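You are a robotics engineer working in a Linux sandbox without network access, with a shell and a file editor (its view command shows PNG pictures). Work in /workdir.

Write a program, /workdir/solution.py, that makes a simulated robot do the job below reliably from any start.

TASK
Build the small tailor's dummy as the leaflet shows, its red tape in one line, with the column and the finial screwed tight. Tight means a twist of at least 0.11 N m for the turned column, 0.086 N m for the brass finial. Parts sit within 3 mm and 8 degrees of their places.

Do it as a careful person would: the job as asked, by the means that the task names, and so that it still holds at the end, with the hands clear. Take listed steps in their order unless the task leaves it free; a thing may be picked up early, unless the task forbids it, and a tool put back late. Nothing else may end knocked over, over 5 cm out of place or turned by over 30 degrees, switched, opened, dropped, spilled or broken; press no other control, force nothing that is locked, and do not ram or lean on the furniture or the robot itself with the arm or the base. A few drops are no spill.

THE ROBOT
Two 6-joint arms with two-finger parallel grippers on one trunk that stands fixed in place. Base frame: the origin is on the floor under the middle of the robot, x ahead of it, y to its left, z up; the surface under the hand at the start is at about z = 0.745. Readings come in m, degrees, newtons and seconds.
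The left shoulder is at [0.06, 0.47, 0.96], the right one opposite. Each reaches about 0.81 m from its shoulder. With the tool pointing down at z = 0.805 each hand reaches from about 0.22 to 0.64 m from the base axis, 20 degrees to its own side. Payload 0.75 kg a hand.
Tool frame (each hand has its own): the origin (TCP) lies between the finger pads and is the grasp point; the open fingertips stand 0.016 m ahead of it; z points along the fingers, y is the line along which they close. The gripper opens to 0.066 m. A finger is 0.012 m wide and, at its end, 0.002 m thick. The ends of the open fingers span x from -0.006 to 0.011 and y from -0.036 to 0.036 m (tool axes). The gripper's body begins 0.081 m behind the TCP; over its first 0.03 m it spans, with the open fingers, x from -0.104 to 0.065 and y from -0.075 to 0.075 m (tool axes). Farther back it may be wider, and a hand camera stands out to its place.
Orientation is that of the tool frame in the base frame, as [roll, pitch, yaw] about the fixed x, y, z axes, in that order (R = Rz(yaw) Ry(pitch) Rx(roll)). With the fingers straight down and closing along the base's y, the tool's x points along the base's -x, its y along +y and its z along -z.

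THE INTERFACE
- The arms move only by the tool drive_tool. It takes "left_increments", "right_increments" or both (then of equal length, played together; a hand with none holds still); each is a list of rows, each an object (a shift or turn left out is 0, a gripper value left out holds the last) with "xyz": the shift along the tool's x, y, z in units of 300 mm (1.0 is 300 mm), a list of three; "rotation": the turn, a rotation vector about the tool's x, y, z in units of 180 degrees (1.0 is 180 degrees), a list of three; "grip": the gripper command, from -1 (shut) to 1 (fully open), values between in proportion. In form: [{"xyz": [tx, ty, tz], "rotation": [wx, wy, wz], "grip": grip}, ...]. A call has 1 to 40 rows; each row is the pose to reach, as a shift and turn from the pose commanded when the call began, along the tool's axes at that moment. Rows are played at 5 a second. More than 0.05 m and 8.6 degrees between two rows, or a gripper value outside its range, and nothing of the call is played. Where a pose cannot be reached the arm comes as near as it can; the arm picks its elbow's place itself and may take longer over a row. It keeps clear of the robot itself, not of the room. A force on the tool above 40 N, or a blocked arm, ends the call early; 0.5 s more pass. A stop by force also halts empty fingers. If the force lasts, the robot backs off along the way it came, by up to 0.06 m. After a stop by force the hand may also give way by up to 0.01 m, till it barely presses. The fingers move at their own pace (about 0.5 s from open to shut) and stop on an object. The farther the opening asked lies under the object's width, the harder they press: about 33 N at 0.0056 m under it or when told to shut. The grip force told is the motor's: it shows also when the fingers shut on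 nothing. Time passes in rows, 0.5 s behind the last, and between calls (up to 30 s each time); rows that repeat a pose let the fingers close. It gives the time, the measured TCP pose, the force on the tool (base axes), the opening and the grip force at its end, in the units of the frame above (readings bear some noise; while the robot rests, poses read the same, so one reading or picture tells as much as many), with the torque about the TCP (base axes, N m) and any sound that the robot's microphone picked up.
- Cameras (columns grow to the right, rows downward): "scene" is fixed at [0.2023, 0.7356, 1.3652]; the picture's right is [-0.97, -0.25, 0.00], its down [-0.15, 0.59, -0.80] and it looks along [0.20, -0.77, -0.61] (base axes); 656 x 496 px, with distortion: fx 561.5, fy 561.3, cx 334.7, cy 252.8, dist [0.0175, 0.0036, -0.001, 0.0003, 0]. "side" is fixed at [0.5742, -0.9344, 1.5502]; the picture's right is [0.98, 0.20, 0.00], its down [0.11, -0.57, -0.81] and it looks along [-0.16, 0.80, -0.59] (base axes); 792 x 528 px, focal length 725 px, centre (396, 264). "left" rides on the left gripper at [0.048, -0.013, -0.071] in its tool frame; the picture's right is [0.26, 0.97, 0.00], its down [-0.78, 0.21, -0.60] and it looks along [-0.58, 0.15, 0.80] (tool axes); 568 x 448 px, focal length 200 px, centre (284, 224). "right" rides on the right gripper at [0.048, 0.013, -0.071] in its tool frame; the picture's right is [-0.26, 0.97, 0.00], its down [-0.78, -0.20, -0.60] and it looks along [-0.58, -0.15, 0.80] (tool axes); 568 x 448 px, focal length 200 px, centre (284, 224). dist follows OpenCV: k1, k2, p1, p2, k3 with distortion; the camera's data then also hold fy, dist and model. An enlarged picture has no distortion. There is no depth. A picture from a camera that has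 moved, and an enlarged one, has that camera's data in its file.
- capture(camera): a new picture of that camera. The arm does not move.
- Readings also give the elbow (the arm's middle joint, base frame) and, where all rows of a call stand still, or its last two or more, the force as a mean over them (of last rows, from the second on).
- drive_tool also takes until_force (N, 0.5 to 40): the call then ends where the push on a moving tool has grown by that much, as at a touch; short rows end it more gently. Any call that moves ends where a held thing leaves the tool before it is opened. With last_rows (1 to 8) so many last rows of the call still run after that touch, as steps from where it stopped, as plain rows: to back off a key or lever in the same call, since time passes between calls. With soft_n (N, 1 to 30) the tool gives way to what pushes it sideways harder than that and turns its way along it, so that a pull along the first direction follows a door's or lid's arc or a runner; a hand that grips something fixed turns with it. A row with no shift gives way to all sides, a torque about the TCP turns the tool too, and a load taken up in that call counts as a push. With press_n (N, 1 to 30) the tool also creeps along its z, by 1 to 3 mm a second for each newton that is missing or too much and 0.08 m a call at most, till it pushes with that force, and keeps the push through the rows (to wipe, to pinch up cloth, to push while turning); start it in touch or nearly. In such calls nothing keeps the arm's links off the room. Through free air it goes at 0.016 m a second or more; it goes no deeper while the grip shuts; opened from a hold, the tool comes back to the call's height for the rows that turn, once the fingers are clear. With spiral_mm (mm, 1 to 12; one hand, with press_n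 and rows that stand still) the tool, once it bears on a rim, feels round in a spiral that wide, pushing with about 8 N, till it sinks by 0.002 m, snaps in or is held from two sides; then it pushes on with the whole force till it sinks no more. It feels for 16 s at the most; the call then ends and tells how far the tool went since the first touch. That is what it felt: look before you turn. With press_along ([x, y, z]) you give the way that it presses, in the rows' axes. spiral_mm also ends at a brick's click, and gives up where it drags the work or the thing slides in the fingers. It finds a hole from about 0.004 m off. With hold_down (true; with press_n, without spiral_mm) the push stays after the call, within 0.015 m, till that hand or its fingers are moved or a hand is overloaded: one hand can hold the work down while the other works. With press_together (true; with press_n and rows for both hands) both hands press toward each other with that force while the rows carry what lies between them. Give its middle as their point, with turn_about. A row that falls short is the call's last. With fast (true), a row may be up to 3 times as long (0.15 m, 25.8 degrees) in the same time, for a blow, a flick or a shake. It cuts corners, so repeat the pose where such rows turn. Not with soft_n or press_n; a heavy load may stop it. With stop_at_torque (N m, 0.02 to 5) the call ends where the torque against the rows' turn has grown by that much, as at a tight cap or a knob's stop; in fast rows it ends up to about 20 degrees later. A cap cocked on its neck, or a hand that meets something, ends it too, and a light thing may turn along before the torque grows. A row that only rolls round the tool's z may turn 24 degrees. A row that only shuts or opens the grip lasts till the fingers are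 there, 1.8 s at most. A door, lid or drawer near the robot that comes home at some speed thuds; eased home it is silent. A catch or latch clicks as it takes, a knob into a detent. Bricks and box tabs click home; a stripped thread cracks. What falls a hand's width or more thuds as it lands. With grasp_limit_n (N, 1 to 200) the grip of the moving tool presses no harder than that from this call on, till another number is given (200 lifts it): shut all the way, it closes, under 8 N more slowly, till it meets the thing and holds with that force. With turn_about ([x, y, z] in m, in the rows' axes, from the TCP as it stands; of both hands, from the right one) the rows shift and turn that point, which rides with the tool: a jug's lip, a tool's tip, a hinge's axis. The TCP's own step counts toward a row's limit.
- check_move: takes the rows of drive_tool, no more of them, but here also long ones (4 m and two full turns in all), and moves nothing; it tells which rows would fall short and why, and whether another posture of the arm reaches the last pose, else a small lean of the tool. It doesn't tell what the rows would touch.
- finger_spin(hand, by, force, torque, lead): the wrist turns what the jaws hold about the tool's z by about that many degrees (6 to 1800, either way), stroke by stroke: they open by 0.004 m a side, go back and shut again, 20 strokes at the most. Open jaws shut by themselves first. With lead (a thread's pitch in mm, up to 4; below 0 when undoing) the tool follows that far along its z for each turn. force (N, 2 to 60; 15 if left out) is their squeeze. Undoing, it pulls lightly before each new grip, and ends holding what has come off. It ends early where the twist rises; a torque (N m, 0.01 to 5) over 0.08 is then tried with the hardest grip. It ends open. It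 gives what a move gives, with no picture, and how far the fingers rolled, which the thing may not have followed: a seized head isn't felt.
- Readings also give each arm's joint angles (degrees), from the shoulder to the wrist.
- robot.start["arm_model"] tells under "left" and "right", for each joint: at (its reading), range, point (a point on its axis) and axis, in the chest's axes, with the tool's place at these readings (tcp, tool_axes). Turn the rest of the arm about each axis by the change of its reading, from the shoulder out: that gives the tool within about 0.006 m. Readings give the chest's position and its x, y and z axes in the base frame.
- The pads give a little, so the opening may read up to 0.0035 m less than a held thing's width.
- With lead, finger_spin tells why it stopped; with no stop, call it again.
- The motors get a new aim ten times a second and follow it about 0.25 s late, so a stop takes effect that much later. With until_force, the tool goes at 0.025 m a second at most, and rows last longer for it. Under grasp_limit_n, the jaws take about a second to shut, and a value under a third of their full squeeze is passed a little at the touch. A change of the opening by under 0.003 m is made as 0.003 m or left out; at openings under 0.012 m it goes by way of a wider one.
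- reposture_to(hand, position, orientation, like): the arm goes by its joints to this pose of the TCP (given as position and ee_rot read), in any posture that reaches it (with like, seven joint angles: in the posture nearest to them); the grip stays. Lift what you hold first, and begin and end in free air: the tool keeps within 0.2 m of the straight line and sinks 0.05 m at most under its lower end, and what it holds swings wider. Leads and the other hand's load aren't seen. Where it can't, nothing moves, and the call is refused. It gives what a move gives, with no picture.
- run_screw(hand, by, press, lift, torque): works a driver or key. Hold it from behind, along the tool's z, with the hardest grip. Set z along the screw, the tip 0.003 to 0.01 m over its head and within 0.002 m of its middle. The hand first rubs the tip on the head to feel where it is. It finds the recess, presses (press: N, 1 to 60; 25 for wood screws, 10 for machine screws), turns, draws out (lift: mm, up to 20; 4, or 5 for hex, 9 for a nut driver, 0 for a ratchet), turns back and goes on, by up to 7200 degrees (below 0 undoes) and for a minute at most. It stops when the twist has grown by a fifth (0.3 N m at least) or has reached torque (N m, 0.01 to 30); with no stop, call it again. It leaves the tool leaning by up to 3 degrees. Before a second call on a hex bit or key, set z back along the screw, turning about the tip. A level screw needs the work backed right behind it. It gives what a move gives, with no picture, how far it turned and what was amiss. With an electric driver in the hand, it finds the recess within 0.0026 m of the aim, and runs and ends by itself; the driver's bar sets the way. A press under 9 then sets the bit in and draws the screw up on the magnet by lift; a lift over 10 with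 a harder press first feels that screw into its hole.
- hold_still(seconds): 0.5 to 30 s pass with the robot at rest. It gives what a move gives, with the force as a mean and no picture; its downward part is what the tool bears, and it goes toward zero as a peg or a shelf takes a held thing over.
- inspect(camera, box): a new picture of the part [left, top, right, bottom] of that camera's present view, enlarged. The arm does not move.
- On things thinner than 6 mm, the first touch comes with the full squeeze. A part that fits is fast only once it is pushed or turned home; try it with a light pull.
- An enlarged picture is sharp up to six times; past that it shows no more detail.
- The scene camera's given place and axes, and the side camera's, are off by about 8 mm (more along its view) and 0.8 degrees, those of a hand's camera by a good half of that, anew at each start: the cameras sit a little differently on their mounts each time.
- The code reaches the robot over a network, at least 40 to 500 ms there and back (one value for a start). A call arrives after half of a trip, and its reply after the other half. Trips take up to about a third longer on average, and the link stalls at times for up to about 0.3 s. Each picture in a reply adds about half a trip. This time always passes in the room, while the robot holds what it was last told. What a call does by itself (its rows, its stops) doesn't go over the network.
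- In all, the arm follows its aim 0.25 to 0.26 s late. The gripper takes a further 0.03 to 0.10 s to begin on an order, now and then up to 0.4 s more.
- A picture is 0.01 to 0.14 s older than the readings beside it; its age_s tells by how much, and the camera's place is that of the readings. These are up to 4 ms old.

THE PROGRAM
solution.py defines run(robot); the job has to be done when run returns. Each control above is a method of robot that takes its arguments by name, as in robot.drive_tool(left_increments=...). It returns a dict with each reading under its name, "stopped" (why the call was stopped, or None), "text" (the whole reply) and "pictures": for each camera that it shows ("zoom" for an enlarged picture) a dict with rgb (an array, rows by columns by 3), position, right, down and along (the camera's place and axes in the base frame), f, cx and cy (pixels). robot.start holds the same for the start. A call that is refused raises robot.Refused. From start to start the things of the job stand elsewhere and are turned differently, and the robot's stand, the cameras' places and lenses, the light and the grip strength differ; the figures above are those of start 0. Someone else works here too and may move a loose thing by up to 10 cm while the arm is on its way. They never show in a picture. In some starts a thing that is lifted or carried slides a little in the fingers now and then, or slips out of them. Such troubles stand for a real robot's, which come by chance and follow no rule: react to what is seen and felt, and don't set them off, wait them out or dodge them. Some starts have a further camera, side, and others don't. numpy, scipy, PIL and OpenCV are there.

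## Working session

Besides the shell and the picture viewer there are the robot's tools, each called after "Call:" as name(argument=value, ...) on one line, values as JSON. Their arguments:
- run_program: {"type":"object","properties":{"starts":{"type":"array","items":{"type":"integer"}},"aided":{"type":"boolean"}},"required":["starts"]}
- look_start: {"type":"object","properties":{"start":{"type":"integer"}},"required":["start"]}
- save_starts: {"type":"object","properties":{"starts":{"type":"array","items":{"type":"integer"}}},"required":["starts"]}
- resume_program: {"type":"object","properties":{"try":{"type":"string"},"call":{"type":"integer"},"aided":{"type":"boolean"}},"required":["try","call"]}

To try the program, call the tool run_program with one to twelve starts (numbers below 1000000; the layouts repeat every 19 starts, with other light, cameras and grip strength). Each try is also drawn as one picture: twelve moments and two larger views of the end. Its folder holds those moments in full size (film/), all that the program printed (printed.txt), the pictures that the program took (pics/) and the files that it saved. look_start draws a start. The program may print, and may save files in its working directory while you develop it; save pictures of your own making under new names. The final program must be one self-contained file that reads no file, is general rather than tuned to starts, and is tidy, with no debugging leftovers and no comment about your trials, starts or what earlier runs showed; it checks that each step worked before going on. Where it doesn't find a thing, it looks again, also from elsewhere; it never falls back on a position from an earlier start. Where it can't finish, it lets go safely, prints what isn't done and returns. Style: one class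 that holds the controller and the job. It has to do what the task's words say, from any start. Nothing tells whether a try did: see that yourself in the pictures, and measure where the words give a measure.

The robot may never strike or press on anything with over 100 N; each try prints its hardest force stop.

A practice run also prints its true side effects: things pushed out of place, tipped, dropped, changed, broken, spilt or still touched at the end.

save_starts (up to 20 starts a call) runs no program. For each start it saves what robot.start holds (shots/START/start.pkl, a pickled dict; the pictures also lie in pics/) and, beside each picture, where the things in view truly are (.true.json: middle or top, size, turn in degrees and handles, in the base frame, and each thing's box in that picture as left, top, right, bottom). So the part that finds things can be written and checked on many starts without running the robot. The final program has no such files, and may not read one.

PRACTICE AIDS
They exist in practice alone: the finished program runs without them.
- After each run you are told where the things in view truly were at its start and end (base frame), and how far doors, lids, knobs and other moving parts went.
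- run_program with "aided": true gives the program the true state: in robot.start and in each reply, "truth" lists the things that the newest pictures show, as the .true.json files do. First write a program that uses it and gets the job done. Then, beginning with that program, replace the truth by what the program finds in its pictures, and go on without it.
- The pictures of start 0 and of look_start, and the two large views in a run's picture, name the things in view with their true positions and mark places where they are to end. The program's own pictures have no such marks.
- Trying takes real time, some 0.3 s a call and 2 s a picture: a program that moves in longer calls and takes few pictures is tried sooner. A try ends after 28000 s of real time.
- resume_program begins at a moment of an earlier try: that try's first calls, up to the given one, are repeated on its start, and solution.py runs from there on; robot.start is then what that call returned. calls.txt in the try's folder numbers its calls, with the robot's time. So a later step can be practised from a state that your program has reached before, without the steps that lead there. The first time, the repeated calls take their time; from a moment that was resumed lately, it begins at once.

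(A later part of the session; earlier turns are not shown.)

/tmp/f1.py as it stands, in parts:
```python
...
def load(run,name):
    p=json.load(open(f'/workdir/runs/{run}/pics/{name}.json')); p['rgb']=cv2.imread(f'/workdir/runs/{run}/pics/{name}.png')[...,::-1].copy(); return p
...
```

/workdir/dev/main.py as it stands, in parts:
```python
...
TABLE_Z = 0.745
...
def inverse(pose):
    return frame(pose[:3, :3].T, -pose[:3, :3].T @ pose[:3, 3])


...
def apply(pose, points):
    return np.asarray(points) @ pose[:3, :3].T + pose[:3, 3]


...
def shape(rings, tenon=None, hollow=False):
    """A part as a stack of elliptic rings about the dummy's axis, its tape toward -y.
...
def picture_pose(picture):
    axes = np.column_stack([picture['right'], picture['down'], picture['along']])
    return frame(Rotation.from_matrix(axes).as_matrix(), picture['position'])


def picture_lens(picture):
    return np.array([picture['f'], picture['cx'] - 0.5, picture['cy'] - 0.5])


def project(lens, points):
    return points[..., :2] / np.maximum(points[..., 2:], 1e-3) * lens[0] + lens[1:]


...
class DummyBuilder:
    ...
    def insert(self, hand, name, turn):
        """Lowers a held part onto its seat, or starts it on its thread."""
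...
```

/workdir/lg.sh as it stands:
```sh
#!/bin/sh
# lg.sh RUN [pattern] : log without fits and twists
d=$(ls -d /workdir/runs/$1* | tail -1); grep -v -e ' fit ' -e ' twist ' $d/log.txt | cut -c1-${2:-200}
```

```bash
cd /workdir; cat dev/dry.py dev/dbg.py dev/ed.py; ls runs/031_start16 runs/031_start16/film
```

```text
import sys; sys.path[:0]=['/workdir/dev','/workdir']
from fake import *
class D(Dev):
    verbose=False
    def look(s,name,cameras,**k): return list(cameras)*2
    def note(s,*a): pass
    def keep_track(s): pass
    def survey(s):
        for n in SHAPES: s.seed(n)
        t=s.robot.r.things.get('leaflet',dict(yaw=-90,centre=[.74,.08]))
        s.leaflet=apply(frame(rot_z((t['yaw']+90)*DEG),[*t['centre'][:2],TABLE_Z])@shift(x=-.0965),BOARD)
        if s.robot.truth['column']['tilt']>45: s.attach('column',None,frame(s.pose('column')[:3,:3],s.pose('column')[:3,3]),spread(1,1))
        s.log=[]; s.surveyed=True
        for h in SIDE: s.reposture(h,s.joints[h])
        for h,x,y in SURVEY:
            s.park(OTHER[h])
            if not s.watch(h,[(x,y,TABLE_Z)],.32,60*DEG): s.log.append('NOWATCH%s'%((h,x,y),))
    def watch(s,h,p,*a,**k):
        r=super().watch(h,p,*a,**k)
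        if not r: s.log.append('NOWATCH')
        return r
    def take_hold(s,n,g): s.w=g.width; s.log.append('%s:%s%d'%(n[:3],g.hand[0],g.tilt)); super().take_hold(n,g)
    def put(s,h,n,P): s.log[-1]+='>(%d,%d)'%tuple(P[:2,3]*100); super().put(h,n,P)
    def slide_foot(s,g,w): super().slide_foot(g,w); s.log[-1]+='>(%d,%d)'%tuple(s.pose('foot')[:2,3]*100)
    def grip(s,h,gap,force=200): super().grip(h,gap or (.042 if force==15 else s.w))
    def screw(s,n): s.k=0; super().screw(n)
    def start_thread(s,n,c): s.roll(BUILDER,s.joints[BUILDER][5]+STROKE,0); return True
    def plan_slide(s):
        r=super().plan_slide()
        if r: s.log.append('[y%.1f]'%abs((s.pose('foot')@r[0].tool)[:2,1]@unit(r[1])))
        return r
    def twist(s,h,r): s.k+=1; return .05 if s.k<30 else .3
    def build(s):
        try: super().build()
        except Trouble as e: raise RuntimeError(str(e)) from e
    def is_seated(s,n): return True
    def misfit(s,n):
        m=super().misfit(n); m.aside*=m.aside>.01; return m
for n in map(int,sys.argv[1:]):
    t=time.time(); b=D(Fake(n))
    try: b.run()
    except Exception as e: print('EXC',repr(e),' < '.join('%s:%d'%(f.name,f.lineno) for f in traceback.extract_tb(e.__traceback__)[::-1][:5]))
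    print(n,'%.0fs sim %.0f'%(time.time()-t,b.reply['t']),' '.join(b.log),flush=True)
import sys; sys.argv=sys.argv[:1]; sys.path.insert(0,'/workdir/dev')
from dry import *
def why(b,hand,tool,gap,around):
    ps=np.array([b.joints_for(hand,p) for p in (tool,tool@shift(z=-BACK_OFF),shift(z=LIFT)@tool)])
    return np.round(ps[0]/DEG).astype(int),[int(in_range(p)) for p in ps],[round(b.clearance(hand,p,gap,around,False)/MM) for p in ps],round(np.ptp(ps,axis=0).max(),2)
def show(n,name,hands=('left',),tilts=TILTS):
    b=D(Fake(n))
    try: b.run()
    except Exception as e: pass
    P=b.pose(name); print(n,name,P[:3,3],round(heading(P[:,2 if not upright(P) else 0])/DEG),{k:tuple(np.round(b.pose(k)[:2,3]*100).astype(int).tolist()) for k in b.parts()})
    around=b.surroundings('left',ignore=[name])
    for h in hands:
        for g in grasps(name,P,tilts):
            w=why(b,h,P@g.tool,g.opening,around)
            if sum(w[1])>=1: print('  ',h,g.tilt,*w)
    return b
def sub(path, old, new, count=1):
    s=open(path).read()
    assert old in s, (path, old)
    open(path,'w').write(s.replace(old,new,count))
def cut(path, start, end, new):
    s=open(path).read()
    i=s.index(start); j=s.index(end,i) if end else len(s)
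    open(path,'w').write(s[:i]+new+s[j:])
import glob
A,B,C,D,E,S,F,G,H=sorted(glob.glob('/workdir/src/[a-z]_*.py'))
runs/031_start16:
calls.txt
film
film.png
log.txt
o
pics
printed.txt
solution.py
texts.txt

runs/031_start16/film:
00_0s.png
01_44s.png
02_92s.png
03_132s.png
04_216s.png
05_303s.png
06_462s.png
07_644s.png
08_797s.png
09_933s.png
10_1150s.png
11_1308s.png
```

```bash
cd /workdir; sed -n 635,665p runs/031_start16/log.txt | cut -c1-240; grep -n -A14 '^85[6-9] ' runs/031_start16/texts.txt | cut -c1-260 | head -90; cat runs/031_start16/printed.txt | tail -30
```

```text
[827 t889]      fit 379 right neck n 29 share 0.69 sur 0.1 neck(-0,2.3,0.1,0.2,0.1)
[828 t889]      fit 380 scene neck n 56 share 0.67 sur 0.9 neck(0.2,2.4,0.1,0.1,0.2)
[829 t889]      fit 381 side neck n 44 share 0.51 sur 1.9 neck(0.1,2.4,0.1,1.4,0.2)
[830 t889]      fit 382 left disc n 83 share 0.86 sur 1.2 disc(-0.8,2.4,-0.2,0,0.2)
[831 t889]      fit 383 right disc n 44 share 0.56 sur 1.4 disc(-0.4,1.9,-0.7,0,1.1)
[832 t889]      fit 384 scene disc n 58 share 0.73 sur 0.7 disc(-0.3,2,-0.2,0,0.6)
[833 t889]      fit 385 side disc n 60 share 0.88 sur 0.4 disc(-0.2,2,-0.3,0,0.2)
[833 t889] misfit disc aside 0.7 above -0.1 lean 0.3 turn 0.0 disc(-0.3,2.1,-0.3,0,0.3) disc [0.349, 0.231, 1.024] yaw 51.0 tilt 0 []
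[833 t889] added disc(-0.9,2.3,-0.2,0,0.2) disc [0.349, 0.231, 1.024] yaw 51.0 tilt 0
[834 t889] ADD finial
[834 t889] misfit finial aside 355.8 above -283.5 lean 0.0 turn 0.0 finial(-0.6,2.4,0.5,0,0) finial [0.372, 0.586, 0.759] yaw -141.0 tilt 0 []
[834 t889] take left 0 finial(-0.6,2.4,0.5,0,0) finial [0.372, 0.586, 0.759] yaw -141.0 tilt 0
[843 t906]      fit 386 left finial n 70 share 1.00 sur 1.2 finial(-0.6,2.4,0.5,0,0)
[844 t906]      fit 387 scene finial n 59 share 0.95 sur 0.7 finial(-0.5,2.5,0.6,0,0)
[845 t906]      fit 388 side finial n 49 share 1.00 sur 1.1 finial(-0.6,2.3,0.6,0,0)
[847 t908]      fit 389 left finial n 82 share 0.98 sur 1.1 finial(-0.7,2.3,0.6,0,0)
[848 t908]      fit 390 scene finial n 16 share 0.50 sur 0.1 finial(-0.8,2.3,0.6,0,0)
[849 t908]      fit 391 side finial n 43 share 0.91 sur 0.4 finial(-0.8,2.3,0.6,0,0)
[853 t914] held gap 22.9 finial(-0.8,2.3,-0.4,0,0) finial [0.372, 0.586, 0.76] yaw -141.0 tilt 0
[855 t915]      fit 392 left finial n 49 share 0.89 sur 0.2 finial(-0,3,0.3,0,0.3)
[856 t915]      fit 393 scene finial n 8 share 0.31 sur 0.2 finial(-0.1,2,0.4,0,0.9)
[857 t915]      fit 394 side finial n 28 share 0.88 sur 0.7 finial(-0.1,2,0.4,0,0.9)
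[857 t915] check_hold finial(-0.1,2.1,-0.1,0,0.3) -> finial(0,2,-0.1,0,0.9) moved (0.3,-0.2,-0.1,-0.7,-0.6,0) gap 22.9
[859 t916] STOPPED stopped in row 15 (left hand): the held thing left the tool; the commanded pose is now the measured one
[859 t916] SOUND heard: thud
[859 t920] recover Trouble('the left arm was stopped: stopped in row 15 (left hand): the held thing left the tool; the commanded pose is now the measured one') move_joints:1087 < travel:1200 < go:1203 < insert:1684 < add:1829
[859 t920] forget finial(100.4,-233,289.5,-71.4,-107.3) put_back
[867 t924]      fit 395 side finial None finial(80.1,-574.7,284,0,0)
[868 t924]      fit 396 side finial None finial(80.1,-574.7,290.5,0,0)
[876 t924]      fit 397 side finial None finial(80.1,-574.7,284,0,0)
[877 t924]      fit 398 side finial None finial(80.1,-574.7,290.5,0,0)
10630:856 inspect {'camera': 'scene', 'box': [147, 381, 256, 464]}
10631-6.04 times; it has an f, cx and cy of its own
10632:857 inspect {'camera': 'side', 'box': [152, 132, 284, 220]}
10633-6.00 times; it has an f, cx and cy of its own
10634:858 reposture_to {'hand': 'left', 'position': [0.37613463566123045, 0.587729448209954, 0.8012378061208136], 'orientation': [179.18104901824816, 2.7235237654685434, -155.891856443875], 'like': [-19.82158687725216, 15.543031054892491, 0.0, 125.189304505846
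10635-t: 916.5
10636-left_position: [0.3721, 0.587, 0.7952]
10637-left_ee_rot: [178.9, 1.7, -156.0]
10638-left_ft_force: [1.0, 0.2, -1.5]
10639-left_ft_torque: [-0.03, 0.02, 0.0]
10640-left_finger_gap: 0.0229
10641-left_grip_force: 32.6
10642-left_joint angles: [-19.9, 16.5, 0.0, 125.3, -2.0, 36.6, 5.7]
10643-left_elbow: [0.194, 0.5182, 1.2311]
10644-right_position: [0.3277, -0.4901, 0.9798]
10645-right_ee_rot: [179.8, -0.3, 179.7]
10646-right_ft_force: [1.0, 0.3, 0.0]
10647-right_ft_torque: [0.02, 0.04, 0.0]
10648-right_finger_gap: 0.0659
--
10654:859 drive_tool {'left_increments': 15}
10655-t: 920.4
10656-left_position: [0.411, 0.4627, 1.0611]
10657-left_ee_rot: [-179.4, 1.7, -133.3]
10658-left_ft_force: [-2.4, 0.8, -1.0]
10659-left_ft_torque: [0.02, -0.02, -0.04]
10660-left_finger_gap: 0.0
10661-left_grip_force: 25.5
10662-left_joint angles: [1.6, -2.7, 0.0, 93.0, -0.9, 88.2, 48.3]
10663-left_elbow: [0.106, 0.4691, 1.262]
10664-right_position: [0.3276, -0.4902, 0.9798]
10665-right_ee_rot: [179.8, -0.3, 179.6]
10666-right_ft_force: [1.5, 1.0, -0.6]
10667-right_ft_torque: [0.0, 0.01, -0.02]
10668-right_finger_gap: 0.0659
[86 t87] survey leaflet (-2,-1,1) cpu 39
[201 t209] recover Trouble('the left arm was stopped: stopped in row 4 (left hand): the held thing left the tool; the commanded pose is now the measured one') move_joints:1087 < move:1099 < put:1560 < relay:1572
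Trouble: the left arm was stopped: stopped in row 4 (left hand): the held thing left the tool; the commanded pose is now the measured one.
[201 t209] forget chest(-2,-1.8,6.5,0.7,0.2) put_back
[859 t920] recover Trouble('the left arm was stopped: stopped in row 15 (left hand): the held thing left the tool; the commanded pose is now the measured one') move_joints:1087 < travel:1200 < go:1203 < insert:1684 < add:1829
Trouble: the left arm was stopped: stopped in row 15 (left hand): the held thing left the tool; the commanded pose is now the measured one.
[859 t920] forget finial(100.4,-233,289.5,-71.4,-107.3) put_back
[1041 t1048] recover Trouble('the finial is nowhere to be seen') hunt:1333 < add:1818 < build:1852
Trouble: the finial is nowhere to be seen.
[1223 t1177] recover Trouble('the finial is nowhere to be seen') hunt:1333 < add:1818 < build:1852
Trouble: the finial is nowhere to be seen.
[1405 t1307] recover Trouble('the finial is nowhere to be seen') hunt:1333 < add:1818 < build:1852
[1405 t1307] EXC RuntimeError('enough') build:107 < run:1885 < job:67 < launch:114
[1405 t1307] end cpu 163 hip -112 wai -113 che -112 sho -112 nec -111
```

View /workdir/runs/031_start16/film.png

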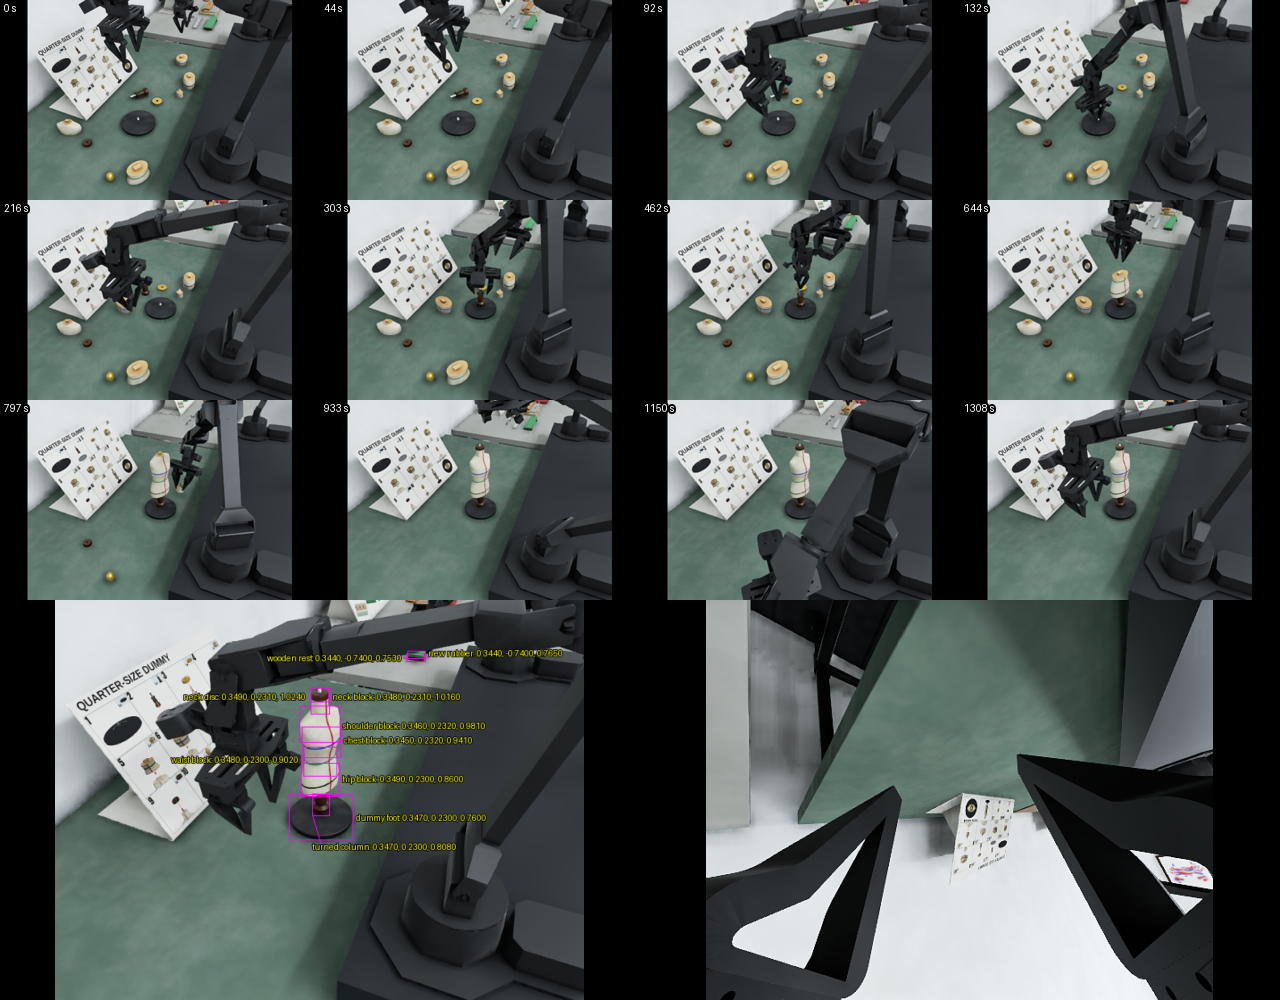

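```bash
cd /workdir; ls runs/031_start16/pics | tail -8; ls runs/031_start16/pics | wc -l; cat dev/fake.py; ls shots/0 shots/0/pics 2>/dev/null
```

```text
996_zoom.json
996_zoom.png
997_zoom.json
997_zoom.png
998_zoom.json
998_zoom.png
999_zoom.json
999_zoom.png
1514
"""Kinematic stand-in for the robot: no pictures, no contact."""
from harness import *
import json,glob,copy
def layout(s):
    th={}
    for f in glob.glob(f'/workdir/shots/{s}/pics/*.true.json'):
        for t in json.load(open(f))['things']: th[t['name']]=t
    return th
class Fake:
    class Refused(Exception): pass
    def __init__(s,n,things=None):
        s.start=pickle.load(open(f'/workdir/shots/{n}/start.pkl','rb')); s.things=things or layout(n); s.start['truth']=list(s.things.values())
        s.q={h:np.radians(np.array(s.start[h+'_joint angles'])[[0,1,3,4,5,6]]) for h in SIDE}; s.cmd={h:forward(h,s.q[h]) for h in SIDE}; s.gap={h:.066 for h in SIDE}; s.t=0; s.dir={h:np.zeros(6) for h in SIDE}
    def reply(s):
        r={'stopped':None,'text':'','t':s.t}
        for h in SIDE:
            M=forward(h,s.q[h]); r[h+'_position']=M[:3,3].tolist(); r[h+'_ee_rot']=Rotation.from_matrix(M[:3,:3]).as_euler('xyz',degrees=True).tolist()
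            r[h+'_finger_gap']=s.gap[h]; r[h+'_ft_force']=[0,0,0]; r[h+'_mean force']=[0,0,0]; r[h+'_ft_torque']=[0,0,0]; r[h+'_grip_force']=0
        return r
    def goto(s,h,M):
        c=solve_arm(h,M); lo=c+joint_lag(h,c,1); hi=c+joint_lag(h,c,-1); s.q[h]=np.clip(s.q[h],lo,hi)
    def drive_tool(s,**k):
        for h in SIDE:
            rows=k.get(h+'_increments')
            if rows is None: continue
            assert 1<=len(rows)<=40
            C=prev=s.cmd[h]
            for row in rows:
                M=C@from_vector(np.r_[np.array(row.get('xyz',[0,0,0]))*.3,np.array(row.get('rotation',[0,0,0]))*np.pi]); w=between(prev,M); prev=M
                if np.linalg.norm(w[:3])>.05 or (np.linalg.norm(w[3:])>8.6*DEG and (np.linalg.norm(w[3:5])>1e-3 or abs(w[5])>24*DEG)): raise s.Refused('row too long %s'%mm(w))
                s.goto(h,M); s.t+=.2
                if 'grip' in row: s.gap[h]=.033*(row['grip']+1)
            s.cmd[h]=prev
        s.t+=.5; return s.reply()
    def reposture_to(s,hand,position,orientation,like=None):
        s.cmd[hand]=frame(Rotation.from_euler('xyz',orientation,degrees=True).as_matrix(),position); s.goto(hand,s.cmd[hand]); s.t+=1; return s.reply()
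    def hold_still(s,seconds): s.t+=seconds; return s.reply()
    def capture(s,camera): return s.reply()
class Blind:
    def look(s,name,cameras,**k): return list(cameras)
    def look_at_fingers(s,h): return True
    def snap(s,*a): pass
    def finish(s): pass
shots/0:
pics
start.pkl

shots/0/pics:
000_left.json
000_left.png
000_left.true.json
000_right.json
000_right.png
000_right.true.json
000_scene.json
000_scene.png
000_scene.true.json
000_side.json
000_side.png
000_side.true.json
```

View /workdir/start0/pics/000_side.png

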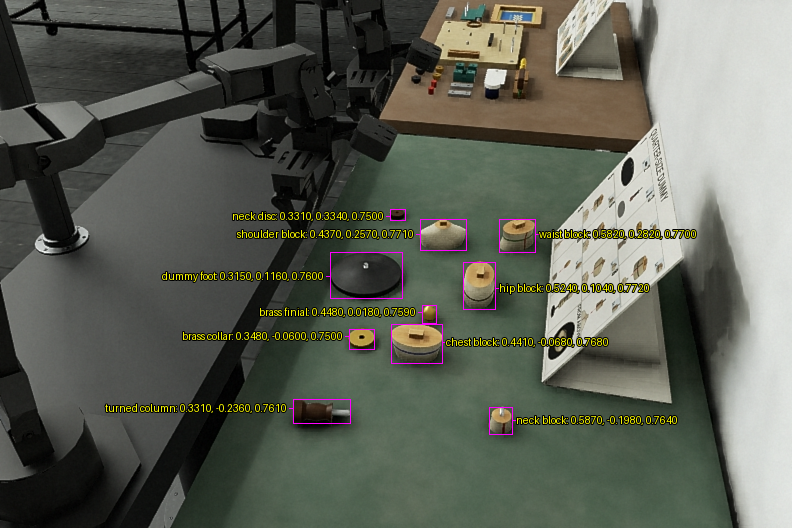

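```bash
cd /workdir; cat > /tmp/rect.py <<'E'
import sys; sys.path.insert(0,'/workdir/dev')
from harness import *
rows=[]
for n in (0,3,8,14,16,18):
    st=pickle.load(open(f'/workdir/shots/{n}/start.pkl','rb')); ims=[]
    ys,xs=np.meshgrid(np.arange(1.3,-1.0,-.004),np.arange(1.0,0.0,-.004))
    P=np.stack([xs,ys,0*xs+TABLE_Z],-1)
    for c in ('scene','side'):
        if c not in st['pictures']: ims.append(np.zeros(xs.shape+(3,),np.uint8)); continue
        p=st['pictures'][c]; u=project(picture_lens(p),apply(inverse(picture_pose(p)),P)).astype(np.float32)
        im=cv2.remap(p['rgb'],u[...,0],u[...,1],cv2.INTER_LINEAR)
        for y in np.arange(-.8,1.21,.2): cv2.line(im,(int((1.3-y)/.004),0),(int((1.3-y)/.004),8),(255,255,0)); cv2.putText(im,'%.1f'%y,(int((1.3-y)/.004)-8,20),0,.35,(255,0,0))
        for x in np.arange(.2,.81,.2): cv2.line(im,(0,int((1-x)/.004)),(8,int((1-x)/.004)),(255,255,0))
        ims.append(im)
    rows.append(np.hstack(ims))
cv2.imwrite('/workdir/v/a.png',np.vstack(rows)[...,::-1])
print([n for n in range(19) if 'side' not in pickle.load(open(f'/workdir/shots/{n}/start.pkl','rb'))['pictures']])
E
python3 /tmp/rect.py
```

```text
[]
```

View /workdir/v/a.png

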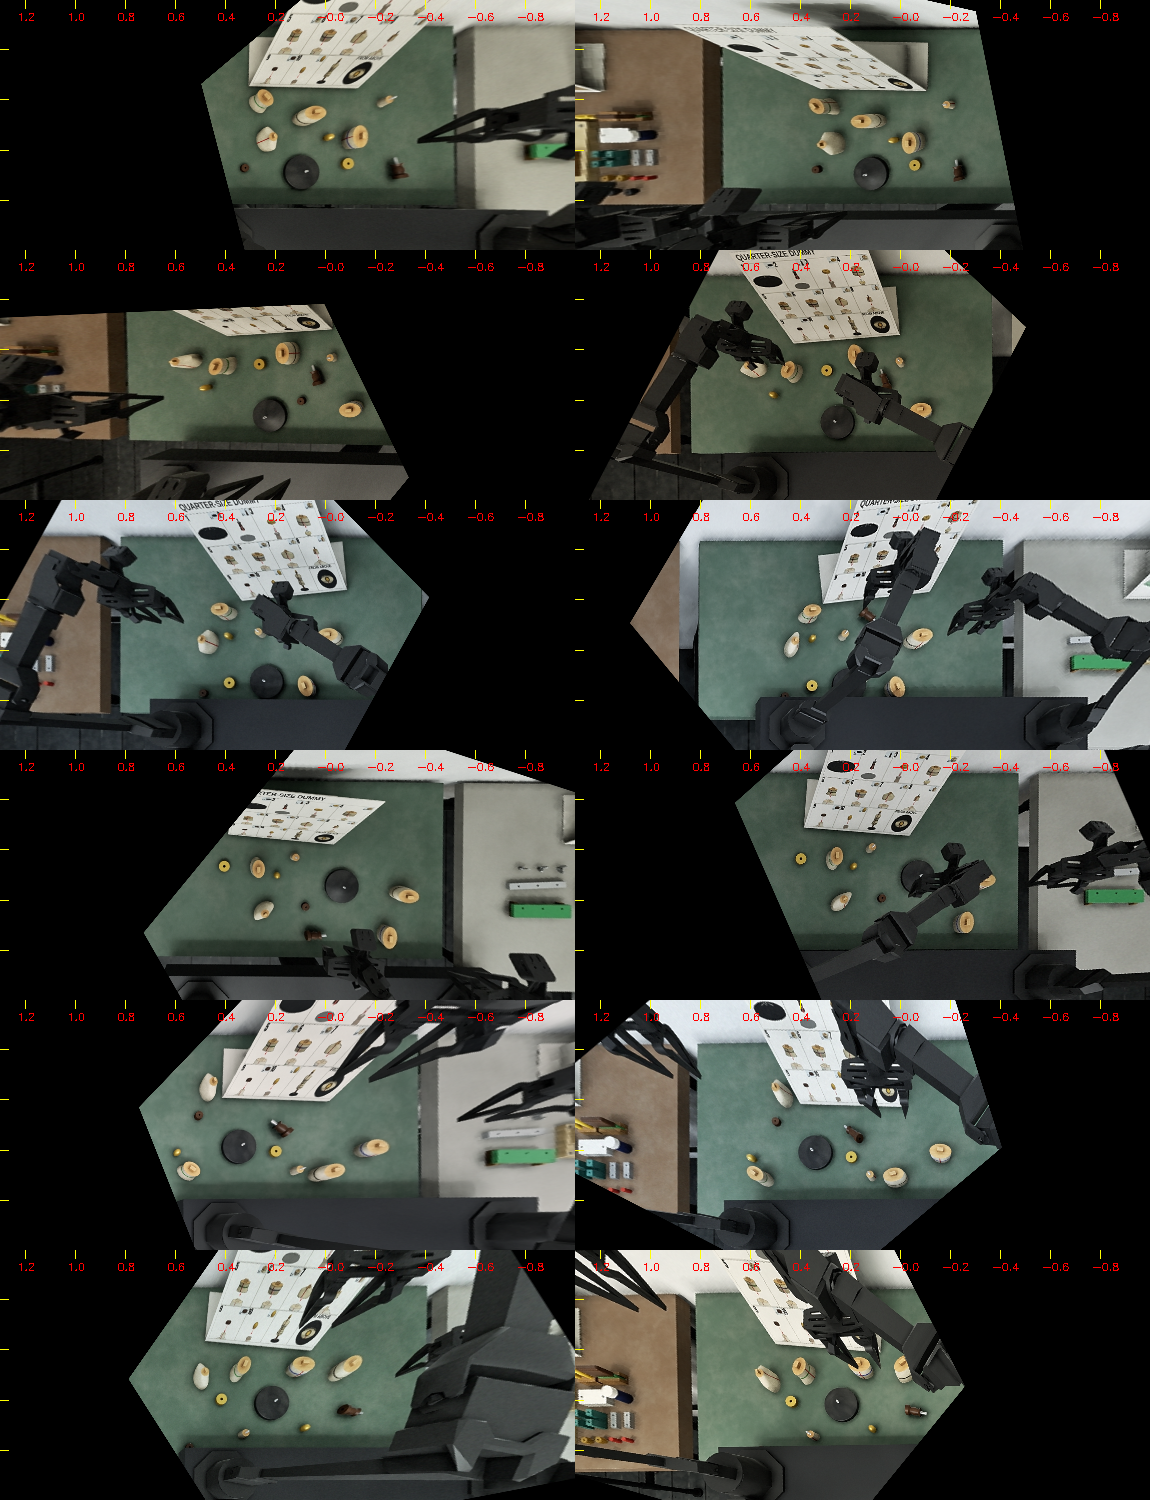

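```bash
cd /workdir; grep -n -i -B3 -A3 'out of reach' runs/031_start14/texts.txt | cut -c1-400 | head -60; grep -h -i 'out of reach\|fell short\|falls short\|short of' runs/0[23]*/texts.txt | sed 's/[0-9.-]\+/N/g' | sort | uniq -c | sort -rn | head; ./lg.sh 031_start14 | sed -n 1,60p
```

```text
1043-right_grip_force: 33.0
1044-right_joint angles: [59.6, 33.6, 0.0, 111.7, -77.1, -28.5, 44.3]
1045-right_elbow: [0.1689, -0.2838, 1.1769]
1046:right hand out of reach, approached as far as the arm can: row 2 (row 2: the arm would meet the robot's body; short by 0.003 m and 0.0 degrees)
1047-right joints allow a turn about the tool's z of: [130.0, 0.0]
1048-chest position: [0.0, -0.0002, 0.96]
1049-chest axes: [[1.0, 0.0, 0.0], [0.0, 1.0, 0.0], [0.0, 0.0, 1.0]]
--
1653-right_grip_force: 32.9
1654-right_joint angles: [56.3, 35.2, 0.0, 115.7, -61.7, -41.6, -153.3]
1655-right_elbow: [0.1829, -0.286, 1.171]
1656:right hand out of reach, approached as far as the arm can: row 3 (row 3: the arm would meet the robot's body; short by 0.003 m and 0.0 degrees)
1657-right joints allow a turn about the tool's z of: [40.0, -20.0]
1658-chest position: [0.0, -0.0002, 0.96]
1659-chest axes: [[1.0, 0.0, 0.0], [0.0, 1.0, 0.0], [0.0, 0.0, 1.0]]
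      2 right hand out of reach, approached as far as the arm can: row N (row N: the arm would meet the robot's body; short by N m and N degrees)
[13 t9] found scene foot(-5.2,11.5,-0.1,0,0) 
[16 t9] found scene hip(-5.4,10.5,0.5,-0.5,0) 
[18 t9] found scene shoulder(-2.3,8,0.5,0.3,0) 
[20 t9] found scene waist(-1.1,6.3,-0,-0.2,0) 
[21 t9] found scene column(-2.2,7.5,-1.1,-0.3,0.3) lying
[23 t9] found scene chest(-2.4,7.1,0.5,0.2,0) 
[27 t9] found scene collar(-0,6.7,0,0,0) 
[29 t9] found scene finial(-1.3,7.1,0.5,0,0) 
[31 t9] found scene disc(-2.4,7.1,-0.3,0,0) 
[34 t9] found side neck(-1.6,6.3,-0,47.9,0) 
[39 t39] watch left True
[49 t46] watch left True
[57 t53] watch left True
[68 t66] watch right True
[78 t73] watch right True
[87 t80] watch right True
[93 t80] survey foot(1,4.9,-0.1,0,0) column(1.1,4.6,0.1,-0.2,0.3) collar(-0.2,4.9,0,0,0.1) hip(1.8,4.6,0.5,0.1,0) waist(-0,4.9,-0,0.2,0) chest(2,3.9,0.5,0.6,0) shoulder(0.1,4.6,0.5,0.7,0) neck(0.9,5.3
[93 t80] survey foot(1,4.9,-0.1,0,0) column(1.1,4.6,0.1,-0.2,0.3) collar(-0.2,4.9,0,0,0.1) hip(1.8,4.6,0.5,0.1,0) waist(-0,4.9,-0,0.2,0) shoulder(0.1,4.6,0.5,0.7,0) neck(0.9,5.3,0,-2.2,0) disc(0.2,4.1
[94 t80] take right 42 column(1.1,4.6,0.1,-0.2,0.3) column [0.285, 0.03, 0.761] yaw -90.0 tilt 93
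[108 t99] held gap 25.5 column(-0,4.3,-0.1,-0.5,0.4) column [0.286, 0.03, 0.761] yaw -89.0 tilt 93
[112 t101] check_hold column(-0.5,3.5,-0.4,-5.1,0.4) -> column(0.2,3.8,-0.3,-4.6,0.3) moved (0.2,0.1,-1.3,-0.1,0.4,-0) gap 25.5
[112 t101] put column [0.25 0.02 0.74]
[118 t111] check_hold column(0.9,4.4,-1.3,0,-0.7) -> column(0.6,4.3,-0.2,0,-0.3) moved (-0.3,-0.3,0.2,-0.7,-0.2,0) gap 25.5
[119 t113] recover Trouble('the right arm was stopped: out of reach') move_joints:1087 < move:1099 < put:1560 < relay:1572
[120 t115] creep right 1 (0,0,-30) -> (-0.5,-0.9,-5.4) [0.7, 1.4, -3.3]
[120 t115] put column [0.29 0.07 0.76]
[126 t123] check_hold column(-0.7,5.4,0.7,1.5,-0.7) -> column(0.2,4.8,0.5,1.8,-0.2) moved (0.2,0,-0.1,0.4,0.3,0) gap 25.5
[128 t127] creep right 1 (0.4,0.1,6.5) -> (0.5,1.1,1.3) [-2.5, -1.3, 2.9]
[133 t131] put done column(-6.2,4.4,-0.2,-84.8,0.1) column [0.294, 0.03, 0.761] yaw -7.0 tilt 93
[139 t141] take right -30 column(-6.2,4.4,-0.2,-84.8,0.1) column [0.294, 0.03, 0.761] yaw -7.0 tilt 93
[153 t158] held gap 8.5 column(-4.2,4.5,-0.3,-84.1,-0.2) column [0.292, 0.03, 0.761] yaw -8.0 tilt 93
[157 t160] check_hold column(-5.2,4.1,-0.4,-83.6,0) -> column(-6.1,3.5,0.6,-84.2,-0.1) moved (0.7,0.1,-0,-0.1,-0.6,0) gap 8.5
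[157 t160] put column [0.25 0.02 0.74]
[163 t169] check_hold column(-6.6,3.3,-0.7,0,-0.7) -> column(-5.6,3.1,-0.1,0,-0.4) moved (-0.1,-0.4,0.4,-0.5,0.1,0) gap 8.5
[165 t173] recover Trouble('the right arm was stopped: out of reach') creep:1106 < put:1561 < relay:1572
[166 t175] creep right 1 (0,0,-30) -> (-1.6,1.5,-3.7) [0.6, 1.2, -1.4]
[166 t175] put column [0.29 0.07 0.76]
[172 t183] check_hold column(-4.8,3.4,0.8,-85,0.4) -> column(-6,3.5,0.7,-85.2,0.3) moved (0.2,-0.9,-0,-0.1,-0.1,0) gap 8.5
[174 t187] creep right 1 (-0.5,1,6.7) -> (0.3,0.7,0.8) [-0.9, -0.2, 1.9]
[179 t191] put done column(-5.9,3.9,-0.1,-85.2,-0.5) column [0.294, 0.031, 0.761] yaw -7.0 tilt 93
[183 t198] take right -30 column(-5.9,3.9,-0.1,-85.2,-0.5) column [0.294, 0.031, 0.761] yaw -7.0 tilt 93
[199 t217] held gap 8.5 column(-4.8,4,-0.1,-84.3,-0.3) column [0.293, 0.031, 0.761] yaw -8.0 tilt 93
[203 t219] check_hold column(-5.6,3.9,0.3,-85.2,0.1) -> column(-6.3,3.9,0.6,-85.7,0.1) moved (0.8,0,0.2,0.1,-0.4,0) gap 8.5
[203 t219] put column [0.25 0.02 0.74]
[209 t228] check_hold column(-6.6,2.8,-0.2,0,-0.6) -> column(-6,3.2,-0.2,0,-0.3) moved (-0.1,-0.3,0.3,-0.5,0,-0) gap 8.5
[211 t233] creep right 1 (-0.8,-1,7.6) -> (0.9,-0.1,4.9) [-0.5, -1.6, 0.3]
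[216 t236] put done column(-6.4,3.1,-0,0,0.1) column [0.257, 0.017, 0.785] yaw -115.0 tilt 0
[217 t236] take left 0 disc(-6.8,2.9,-0.3,0,0) disc [0.393, 0.07, 0.75] yaw 158.0 tilt 0
[235 t266] held gap 28.7 disc(-6.7,3,-1.3,0,0.1) disc [0.393, 0.07, 0.751] yaw 158.0 tilt 0
[240 t268] check_hold disc(-6.9,3.6,-1.4,0,0) -> disc(-6.7,3.4,-0.7,0,1.6) moved (0.2,0.3,1.3,0.6,1.5,-0) gap 28.7
[240 t268] put disc [0.27 0.22 0.74]
[246 t272] check_hold disc(-6.6,3.6,-0.1,0,-1.6) -> disc(-6.9,3.7,0.1,0,-1.7) moved (-0.1,0,0.2,-0,0.1,-0) gap 28.7
[248 t277] creep left 1 (1,-0.7,6.7) -> (0.7,-0.3,1.8) [-0.9, 1.2, 6.9]
[253 t280] put done disc(-6.7,3.2,-0.2,0,0) disc [0.277, 0.216, 0.75] yaw 153.0 tilt 0
[254 t280] take right -30 foot(-6.4,4,-0.1,0,0) foot [0.476, -0.073, 0.76] yaw 65.0 tilt 0
[270 t300] held gap 7.2 foot(-6,4.4,0.1,0,0) foot [0.476, -0.073, 0.76] yaw 65.0 tilt 0
[272 t311] creep right 1 (134.2,-195.6,-1) -> (35.5,-21.2,-3.2) [-0.4, -14.5, 3.0]
[273 t313] creep right 1 (0,0,0) -> (-0.1,0.1,0.4) [-1.0, -3.3, -1.9]
[278 t316] slid foot(-6.6,4.1,-0.1,0,0.1) foot [0.377, 0.1, 0.76] yaw 64.0 tilt 0
[279 t316] take left 0 foot(-6.6,4.1,-0.1,0,0.1) foot [0.377, 0.1, 0.76] yaw 64.0 tilt 0
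```

```bash
cd /workdir; ./lg.sh 031_start8 230 | sed -n 10,60p;  ./lg.sh 031_start15 230 | tail -42
```

```text
[58 t70] found left column(-0.9,-1.5,-0.1,0.9,0) lying
[61 t70] found left chest(-2.5,-1.1,0.5,0.4,0) 
[66 t88] watch left True
[75 t99] watch left True
[87 t115] watch right True
[96 t125] watch right True
[104 t135] watch right True
[108 t135] survey foot(-1.5,0.6,-0.1,0,0) column(-0.9,1.2,-0.2,0.8,0) collar(-1.8,0,0,0,0) hip(-1.8,0.7,0.5,-0.1,0) waist(-1.8,0.1,-0,-0,0) chest(-0.9,0.9,0.5,0.4,0) shoulder(-1.5,0.7,0.5,0.4,0.1) neck(-0.7,0.6,-0,0.7,0)* disc(-1.
[108 t135] survey neck(-0.7,0.6,-0,0.7,0)* leaflet (-3,-2,-0) cpu 41
[109 t135] take left 30 column(-0.9,1.2,-0.2,0.8,0) column [0.524, 0.152, 0.761] yaw -125.0 tilt 93
[124 t164] held gap 8.5 column(1,0.7,-1.3,-10.2,2.3) column [0.523, 0.152, 0.761] yaw -113.0 tilt 93
[127 t166] check_hold column(1.2,0.8,-1.5,-11.2,2.3) -> column(-0.2,0.4,-1,-10.9,1.3) moved (-0.3,-0.1,-0,-1.1,0.2,-0) gap 8.4
[127 t166] put column [0.47 0.18 0.74]
[129 t168] STOPPED stopped in row 5 (left hand): the held thing left the tool; the commanded pose is now the measured one
[129 t170] recover Trouble('the left arm was stopped: stopped in row 5 (left hand): the held thing left the tool; the commanded pose is now the measured one') move_joints:1087 < travel:1200 < go:1203 < put:1558
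[129 t170] forget column(-45.3,70.2,93.9,96.4,-0.8) put_back
[136 t178] found scene column(-0.8,0.6,-0.7,89.1,-0.4) lying
[136 t178] misfit column aside 354.7 above -5.1 lean 92.6 turn 0.0 column(-0.8,0.6,-0.7,89.1,-0.4) column [0.572, 0.082, 0.761] yaw 141.0 tilt 93 []
[140 t194] watch left True
[144 t194] ADD column
[144 t194] misfit column aside 354.7 above -5.0 lean 92.6 turn 0.0 column(-0.6,0.3,-0.7,89.1,-0.4) column [0.572, 0.082, 0.761] yaw 141.0 tilt 93 []
[148 t207] misfit column aside 354.7 above -5.0 lean 92.6 turn 0.0 column(-0.6,0.3,-0.7,89.1,-0.4) column [0.572, 0.082, 0.761] yaw 141.0 tilt 93 []
[149 t207] ADD column
[149 t207] misfit column aside 354.7 above -5.0 lean 92.6 turn 0.0 column(-0.6,0.3,-0.7,89.1,-0.4) column [0.572, 0.082, 0.761] yaw 141.0 tilt 93 []
[150 t207] misfit column aside 354.7 above -5.0 lean 92.6 turn 0.0 column(-0.6,0.3,-0.7,89.1,-0.4) column [0.572, 0.082, 0.761] yaw 141.0 tilt 93 []
[151 t207] ADD column
[151 t207] misfit column aside 354.7 above -5.0 lean 92.6 turn 0.0 column(-0.6,0.3,-0.7,89.1,-0.4) column [0.572, 0.082, 0.761] yaw 141.0 tilt 93 []
[152 t207] misfit column aside 354.7 above -5.0 lean 92.6 turn 0.0 column(-0.6,0.3,-0.7,89.1,-0.4) column [0.572, 0.082, 0.761] yaw 141.0 tilt 93 []
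[153 t207] ADD column
[153 t207] misfit column aside 354.7 above -5.0 lean 92.6 turn 0.0 column(-0.6,0.3,-0.7,89.1,-0.4) column [0.572, 0.082, 0.761] yaw 141.0 tilt 93 []
[153 t207] EXC RuntimeError('enough') build:107 < run:1885 < job:67 < launch:114
[153 t207] end cpu 53 hip -86 wai -83 che 19 sho -20 nec 88
[780 t938] check_hold disc(1.1,0.2,-0.2,0,-0.8) -> disc(1.4,0.2,-0.4,0,-0.8) moved (-0,0,-0.1,-0.1,0,0) gap 29.0
[785 t946] creep left 1 (0.5,0,7.3) -> (-0.2,-0.1,-0) [-0.2, 0.0, 0.7]
[785 t946] misfit disc aside 0.2 above 11.0 lean 0.1 turn 0.0 disc(0.2,0.4,-0.2,0,-0.9) disc [0.316, 0.241, 1.035] yaw -99.0 tilt 1 [[-0.2, 0.0, 0.7]]
[786 t948] creep left 1 (-0.2,-0.1,14) -> (0.2,-0.9,2.8) [1.8, -0.5, 10.1]
[786 t948] misfit disc aside 1.0 above -0.2 lean 0.4 turn 0.0 disc(0.7,-0.4,-0.4,0,0.4) disc [0.316, 0.241, 1.024] yaw -99.0 tilt 0 [[1.8, -0.5, 10.1]]
[795 t952] misfit disc aside 0.6 above -0.1 lean 0.2 turn 0.0 disc(0.3,-0.2,-0.2,0,0.2) disc [0.316, 0.241, 1.024] yaw -99.0 tilt 0 []
[795 t952] added disc(0.5,0.4,-0.2,0,0.1) disc [0.316, 0.241, 1.024] yaw -99.0 tilt 0
[796 t952] ADD finial
[796 t952] misfit finial aside 177.8 above -283.5 lean 0.0 turn 0.0 finial(0.6,-0.2,0.6,0,0) finial [0.39, 0.08, 0.759] yaw -161.0 tilt 0 []
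[796 t952] take left 0 finial(0.6,-0.2,0.6,0,0) finial [0.39, 0.08, 0.759] yaw -161.0 tilt 0
[811 t978] held gap 22.7 finial(-0.5,-1.3,-0.4,0,-0.9) finial [0.391, 0.081, 0.76] yaw -161.0 tilt 1
[814 t980] check_hold finial(-0.4,-1.6,0.3,0,-0.8) -> finial(-0.1,-0.5,0.9,0,-0.2) moved (0.1,0.9,1.6,0.3,0.7,-0) gap 22.7
[822 t1000] watch right True
[834 t1000] check_hold finial(1.5,-0.5,1.2,0,-0.8) -> finial(1.2,-0.1,0.2,0,-0.4) moved (0.3,-0.2,-0.7,-0.4,-0.2,0) gap 22.7
[839 t1006] check_hold finial(1.1,-0.4,-0,0,-0.8) -> finial(1.4,-0.4,0.5,0,-0.8) moved (0,0,0,0,-0,0) gap 22.7
[843 t1013] creep left 1 (-0.5,0.1,5.9) -> (0.7,-0.8,3.7) [0.1, -0.3, 9.6]
[843 t1013] misfit finial aside 1.3 above 6.0 lean 0.5 turn 0.0 finial(0.3,0.2,0,0,0.5) finial [0.317, 0.24, 1.049] yaw -27.0 tilt 0 [[0.1, -0.3, 9.6]]
[849 t1021] misfit finial aside 0.7 above 5.1 lean 0.8 turn 0.0 finial(1.1,0.1,0.1,0,0.8) finial [0.316, 0.241, 1.048] yaw 61.0 tilt 0 [[-0.6, 0.5, 7.4]]
[849 t1021] misfit finial aside 0.7 above 5.1 lean 0.8 turn 0.0 finial(1.1,0.1,0.1,0,0.8) finial [0.316, 0.241, 1.048] yaw 61.0 tilt 0 [[-0.6, 0.5, 7.4]]
[884 t1072] regrip finial(1.1,0.3,-1.5,0,0.4) finial [0.317, 0.24, 1.052] yaw 61.0 tilt 0 shoulder [0.316, 0.241, 0.984] yaw -111.0 tilt 0
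[884 t1072] misfit finial aside 0.2 above 7.2 lean 0.4 turn 0.0 finial(1.1,0.3,-1.5,0,0.4) finial [0.317, 0.24, 1.052] yaw 61.0 tilt 0 []
[911 t1110] forget finial(1.9,0.3,-7.3,0,-1.6) regrip
[911 t1110] recover Trouble('the finial has come off its thread') regrip:1748 < screw:1797 < add:1831
[930 t1132] found scene finial(1.8,0.6,0.1,0,0.1) 
[931 t1132] ADD finial
[931 t1132] misfit finial aside 1.1 above 3.9 lean 0.1 turn 0.0 finial(1.8,0.6,0.1,0,0.1) finial [0.317, 0.24, 1.047] yaw 124.0 tilt 0 []
[931 t1132] take left 0 finial(1.8,0.6,0.1,0,0.1) finial [0.317, 0.24, 1.047] yaw 124.0 tilt 0
[943 t1150] held gap 23.5 finial(1.4,0.1,0.5,0,0.2) finial [0.317, 0.24, 1.047] yaw 124.0 tilt 0
[943 t1150] misfit finial aside 0.7 above 4.3 lean 0.2 turn 0.0 finial(1.4,0.1,0.5,0,0.2) finial [0.317, 0.24, 1.047] yaw 124.0 tilt 0 [[2.1, -1.2, 0.0]]
[976 t1193] regrip finial(0.8,-0.2,-0.2,0,0.5) finial [0.318, 0.24, 1.049] yaw 124.0 tilt 0 shoulder [0.316, 0.241, 0.982] yaw -111.0 tilt 0
[976 t1193] misfit finial aside 0.1 above 5.5 lean 0.5 turn 0.0 finial(0.8,-0.2,-0.2,0,0.5) finial [0.318, 0.24, 1.049] yaw 124.0 tilt 0 []
[1008 t1237] regrip finial(1.2,-0.3,-0,0,-0.5) finial [0.318, 0.24, 1.049] yaw -163.0 tilt 1 shoulder [0.316, 0.241, 0.983] yaw -111.0 tilt 1
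[1008 t1237] misfit finial aside 0.3 above 5.6 lean 0.5 turn 0.0 finial(1.2,-0.3,-0,0,-0.5) finial [0.318, 0.24, 1.049] yaw -163.0 tilt 1 []
[1042 t1284] regrip finial(0.4,0.7,-0.2,0,-0.5) finial [0.318, 0.239, 1.049] yaw -90.0 tilt 1 shoulder [0.316, 0.241, 0.984] yaw -111.0 tilt 1
[1042 t1284] misfit finial aside 0.3 above 5.3 lean 0.5 turn 0.0 finial(0.4,0.7,-0.2,0,-0.5) finial [0.318, 0.239, 1.049] yaw -90.0 tilt 1 []
[1072 t1326] regrip finial(1.2,-0.2,0.6,0,-0.5) finial [0.317, 0.24, 1.048] yaw -18.0 tilt 1 shoulder [0.316, 0.241, 0.984] yaw -111.0 tilt 1
[1072 t1326] misfit finial aside 0.4 above 5.1 lean 0.5 turn 0.0 finial(1.2,-0.2,0.6,0,-0.5) finial [0.317, 0.24, 1.048] yaw -18.0 tilt 1 []
[1103 t1368] regrip finial(0.9,-0.3,-0.3,0,0.5) finial [0.318, 0.241, 1.048] yaw 56.0 tilt 0 shoulder [0.316, 0.241, 0.984] yaw -111.0 tilt 0
[1103 t1368] misfit finial aside 0.8 above 4.2 lean 0.5 turn 0.0 finial(0.9,-0.3,-0.3,0,0.5) finial [0.318, 0.241, 1.048] yaw 56.0 tilt 0 []
[1145 t1405] misfit finial aside 0.1 above 0.6 lean 0.3 turn 0.0 finial(0.4,-0.3,-0.2,0,0.3) finial [0.318, 0.241, 1.044] yaw 141.0 tilt 0 []
[1145 t1405] added finial(0.5,-0.5,-0.8,0,0.4) finial [0.318, 0.241, 1.044] yaw 141.0 tilt 0
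[1152 t1429] end cpu 104 hip -111 wai -111 che -111 sho -111 nec -112
```

Call:
save_starts(starts=[5000,5001,5002,5003,5004,5005,5006,5007,5008,5009,5010,5011,5012,5013,5014,5015,5016,5017,5018,5019])

```text
shots/5000: start.pkl, pics/000_scene.true.json, pics/000_right.true.json, pics/000_left.true.json, pics/000_side.true.json
shots/5001: start.pkl, pics/000_scene.true.json, pics/000_right.true.json, pics/000_left.true.json, pics/000_side.true.json
shots/5002: start.pkl, pics/000_scene.true.json, pics/000_right.true.json, pics/000_left.true.json, pics/000_side.true.json
shots/5003: start.pkl, pics/000_scene.true.json, pics/000_right.true.json, pics/000_left.true.json, pics/000_side.true.json
shots/5004: start.pkl, pics/000_scene.true.json, pics/000_right.true.json, pics/000_left.true.json, pics/000_side.true.json
shots/5005: start.pkl, pics/000_scene.true.json, pics/000_right.true.json, pics/000_left.true.json, pics/000_side.true.json
shots/5006: start.pkl, pics/000_scene.true.json, pics/000_right.true.json, pics/000_left.true.json, pics/000_side.true.json
shots/5007: start.pkl, pics/000_scene.true.json, pics/000_right.true.json, pics/000_left.true.json, pics/000_side.true.json
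shots/5008: start.pkl, pics/000_scene.true.json, pics/000_right.true.json, pics/000_left.true.json, pics/000_side.true.json
shots/5009: start.pkl, pics/000_scene.true.json, pics/000_right.true.json, pics/000_left.true.json, pics/000_side.true.json
shots/5010: start.pkl, pics/000_scene.true.json, pics/000_right.true.json, pics/000_left.true.json, pics/000_side.true.json
shots/5011: start.pkl, pics/000_scene.true.json, pics/000_right.true.json, pics/000_left.true.json, pics/000_side.true.json
shots/5012: start.pkl, pics/000_scene.true.json, pics/000_right.true.json, pics/000_left.true.json, pics/000_side.true.json
shots/5013: start.pkl, pics/000_scene.true.json, pics/000_right.true.json, pics/000_left.true.json, pics/000_side.true.json
shots/5014: start.pkl, pics/000_scene.true.json, pics/000_right.true.json, pics/000_left.true.json, pics/000_side.true.json
shots/5015: start.pkl, pics/000_scene.true.json, pics/000_right.true.json, pics/000_left.true.json, pics/000_side.true.json
shots/5016: start.pkl, pics/000_scene.true.json, pics/000_right.true.json, pics/000_left.true.json, pics/000_side.true.json
shots/5017: start.pkl, pics/000_scene.true.json, pics/000_right.true.json, pics/000_left.true.json, pics/000_side.true.json
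shots/5018: start.pkl, pics/000_scene.true.json, pics/000_right.true.json, pics/000_left.true.json, pics/000_side.true.json
shots/5019: start.pkl, pics/000_scene.true.json, pics/000_right.true.json, pics/000_left.true.json, pics/000_side.true.json
```

```bash
cd /workdir; python3 - <<'E'
import sys; sys.path.insert(0,'dev')
from harness import *
import json,glob
fs=sorted(glob.glob('runs/031_start16/pics/*_zoom.json'),key=lambda f:int(f.split('/')[-1].split('_')[0]))
out=[]
for f in fs:
    n=int(f.split('/')[-1].split('_')[0])
    if not 855<n<1050: continue
    p=json.load(open(f)); im=cv2.imread(f[:-4]+'png')
    q=apply(inverse(picture_pose(p)),[.268,.808,.759]); u=project(picture_lens(p),q)
    if q[2]>0 and 10<u[0]<im.shape[1]-10 and 10<u[1]<im.shape[0]-10:
        cv2.circle(im,tuple(int(x) for x in u),25,(0,0,255),1); cv2.putText(im,str(n),(5,20),0,.7,(0,0,255),2); out.append(cv2.resize(im,(600,440)))
print(len(out))
while len(out)<4: out.append(0*out[0])
k=np.linspace(0,len(out)-1,4).astype(int)
cv2.imwrite('v/a.png',np.vstack([np.hstack([out[k[0]],out[k[1]]]),np.hstack([out[k[2]],out[k[3]]])]))
E
```

```text
20
```

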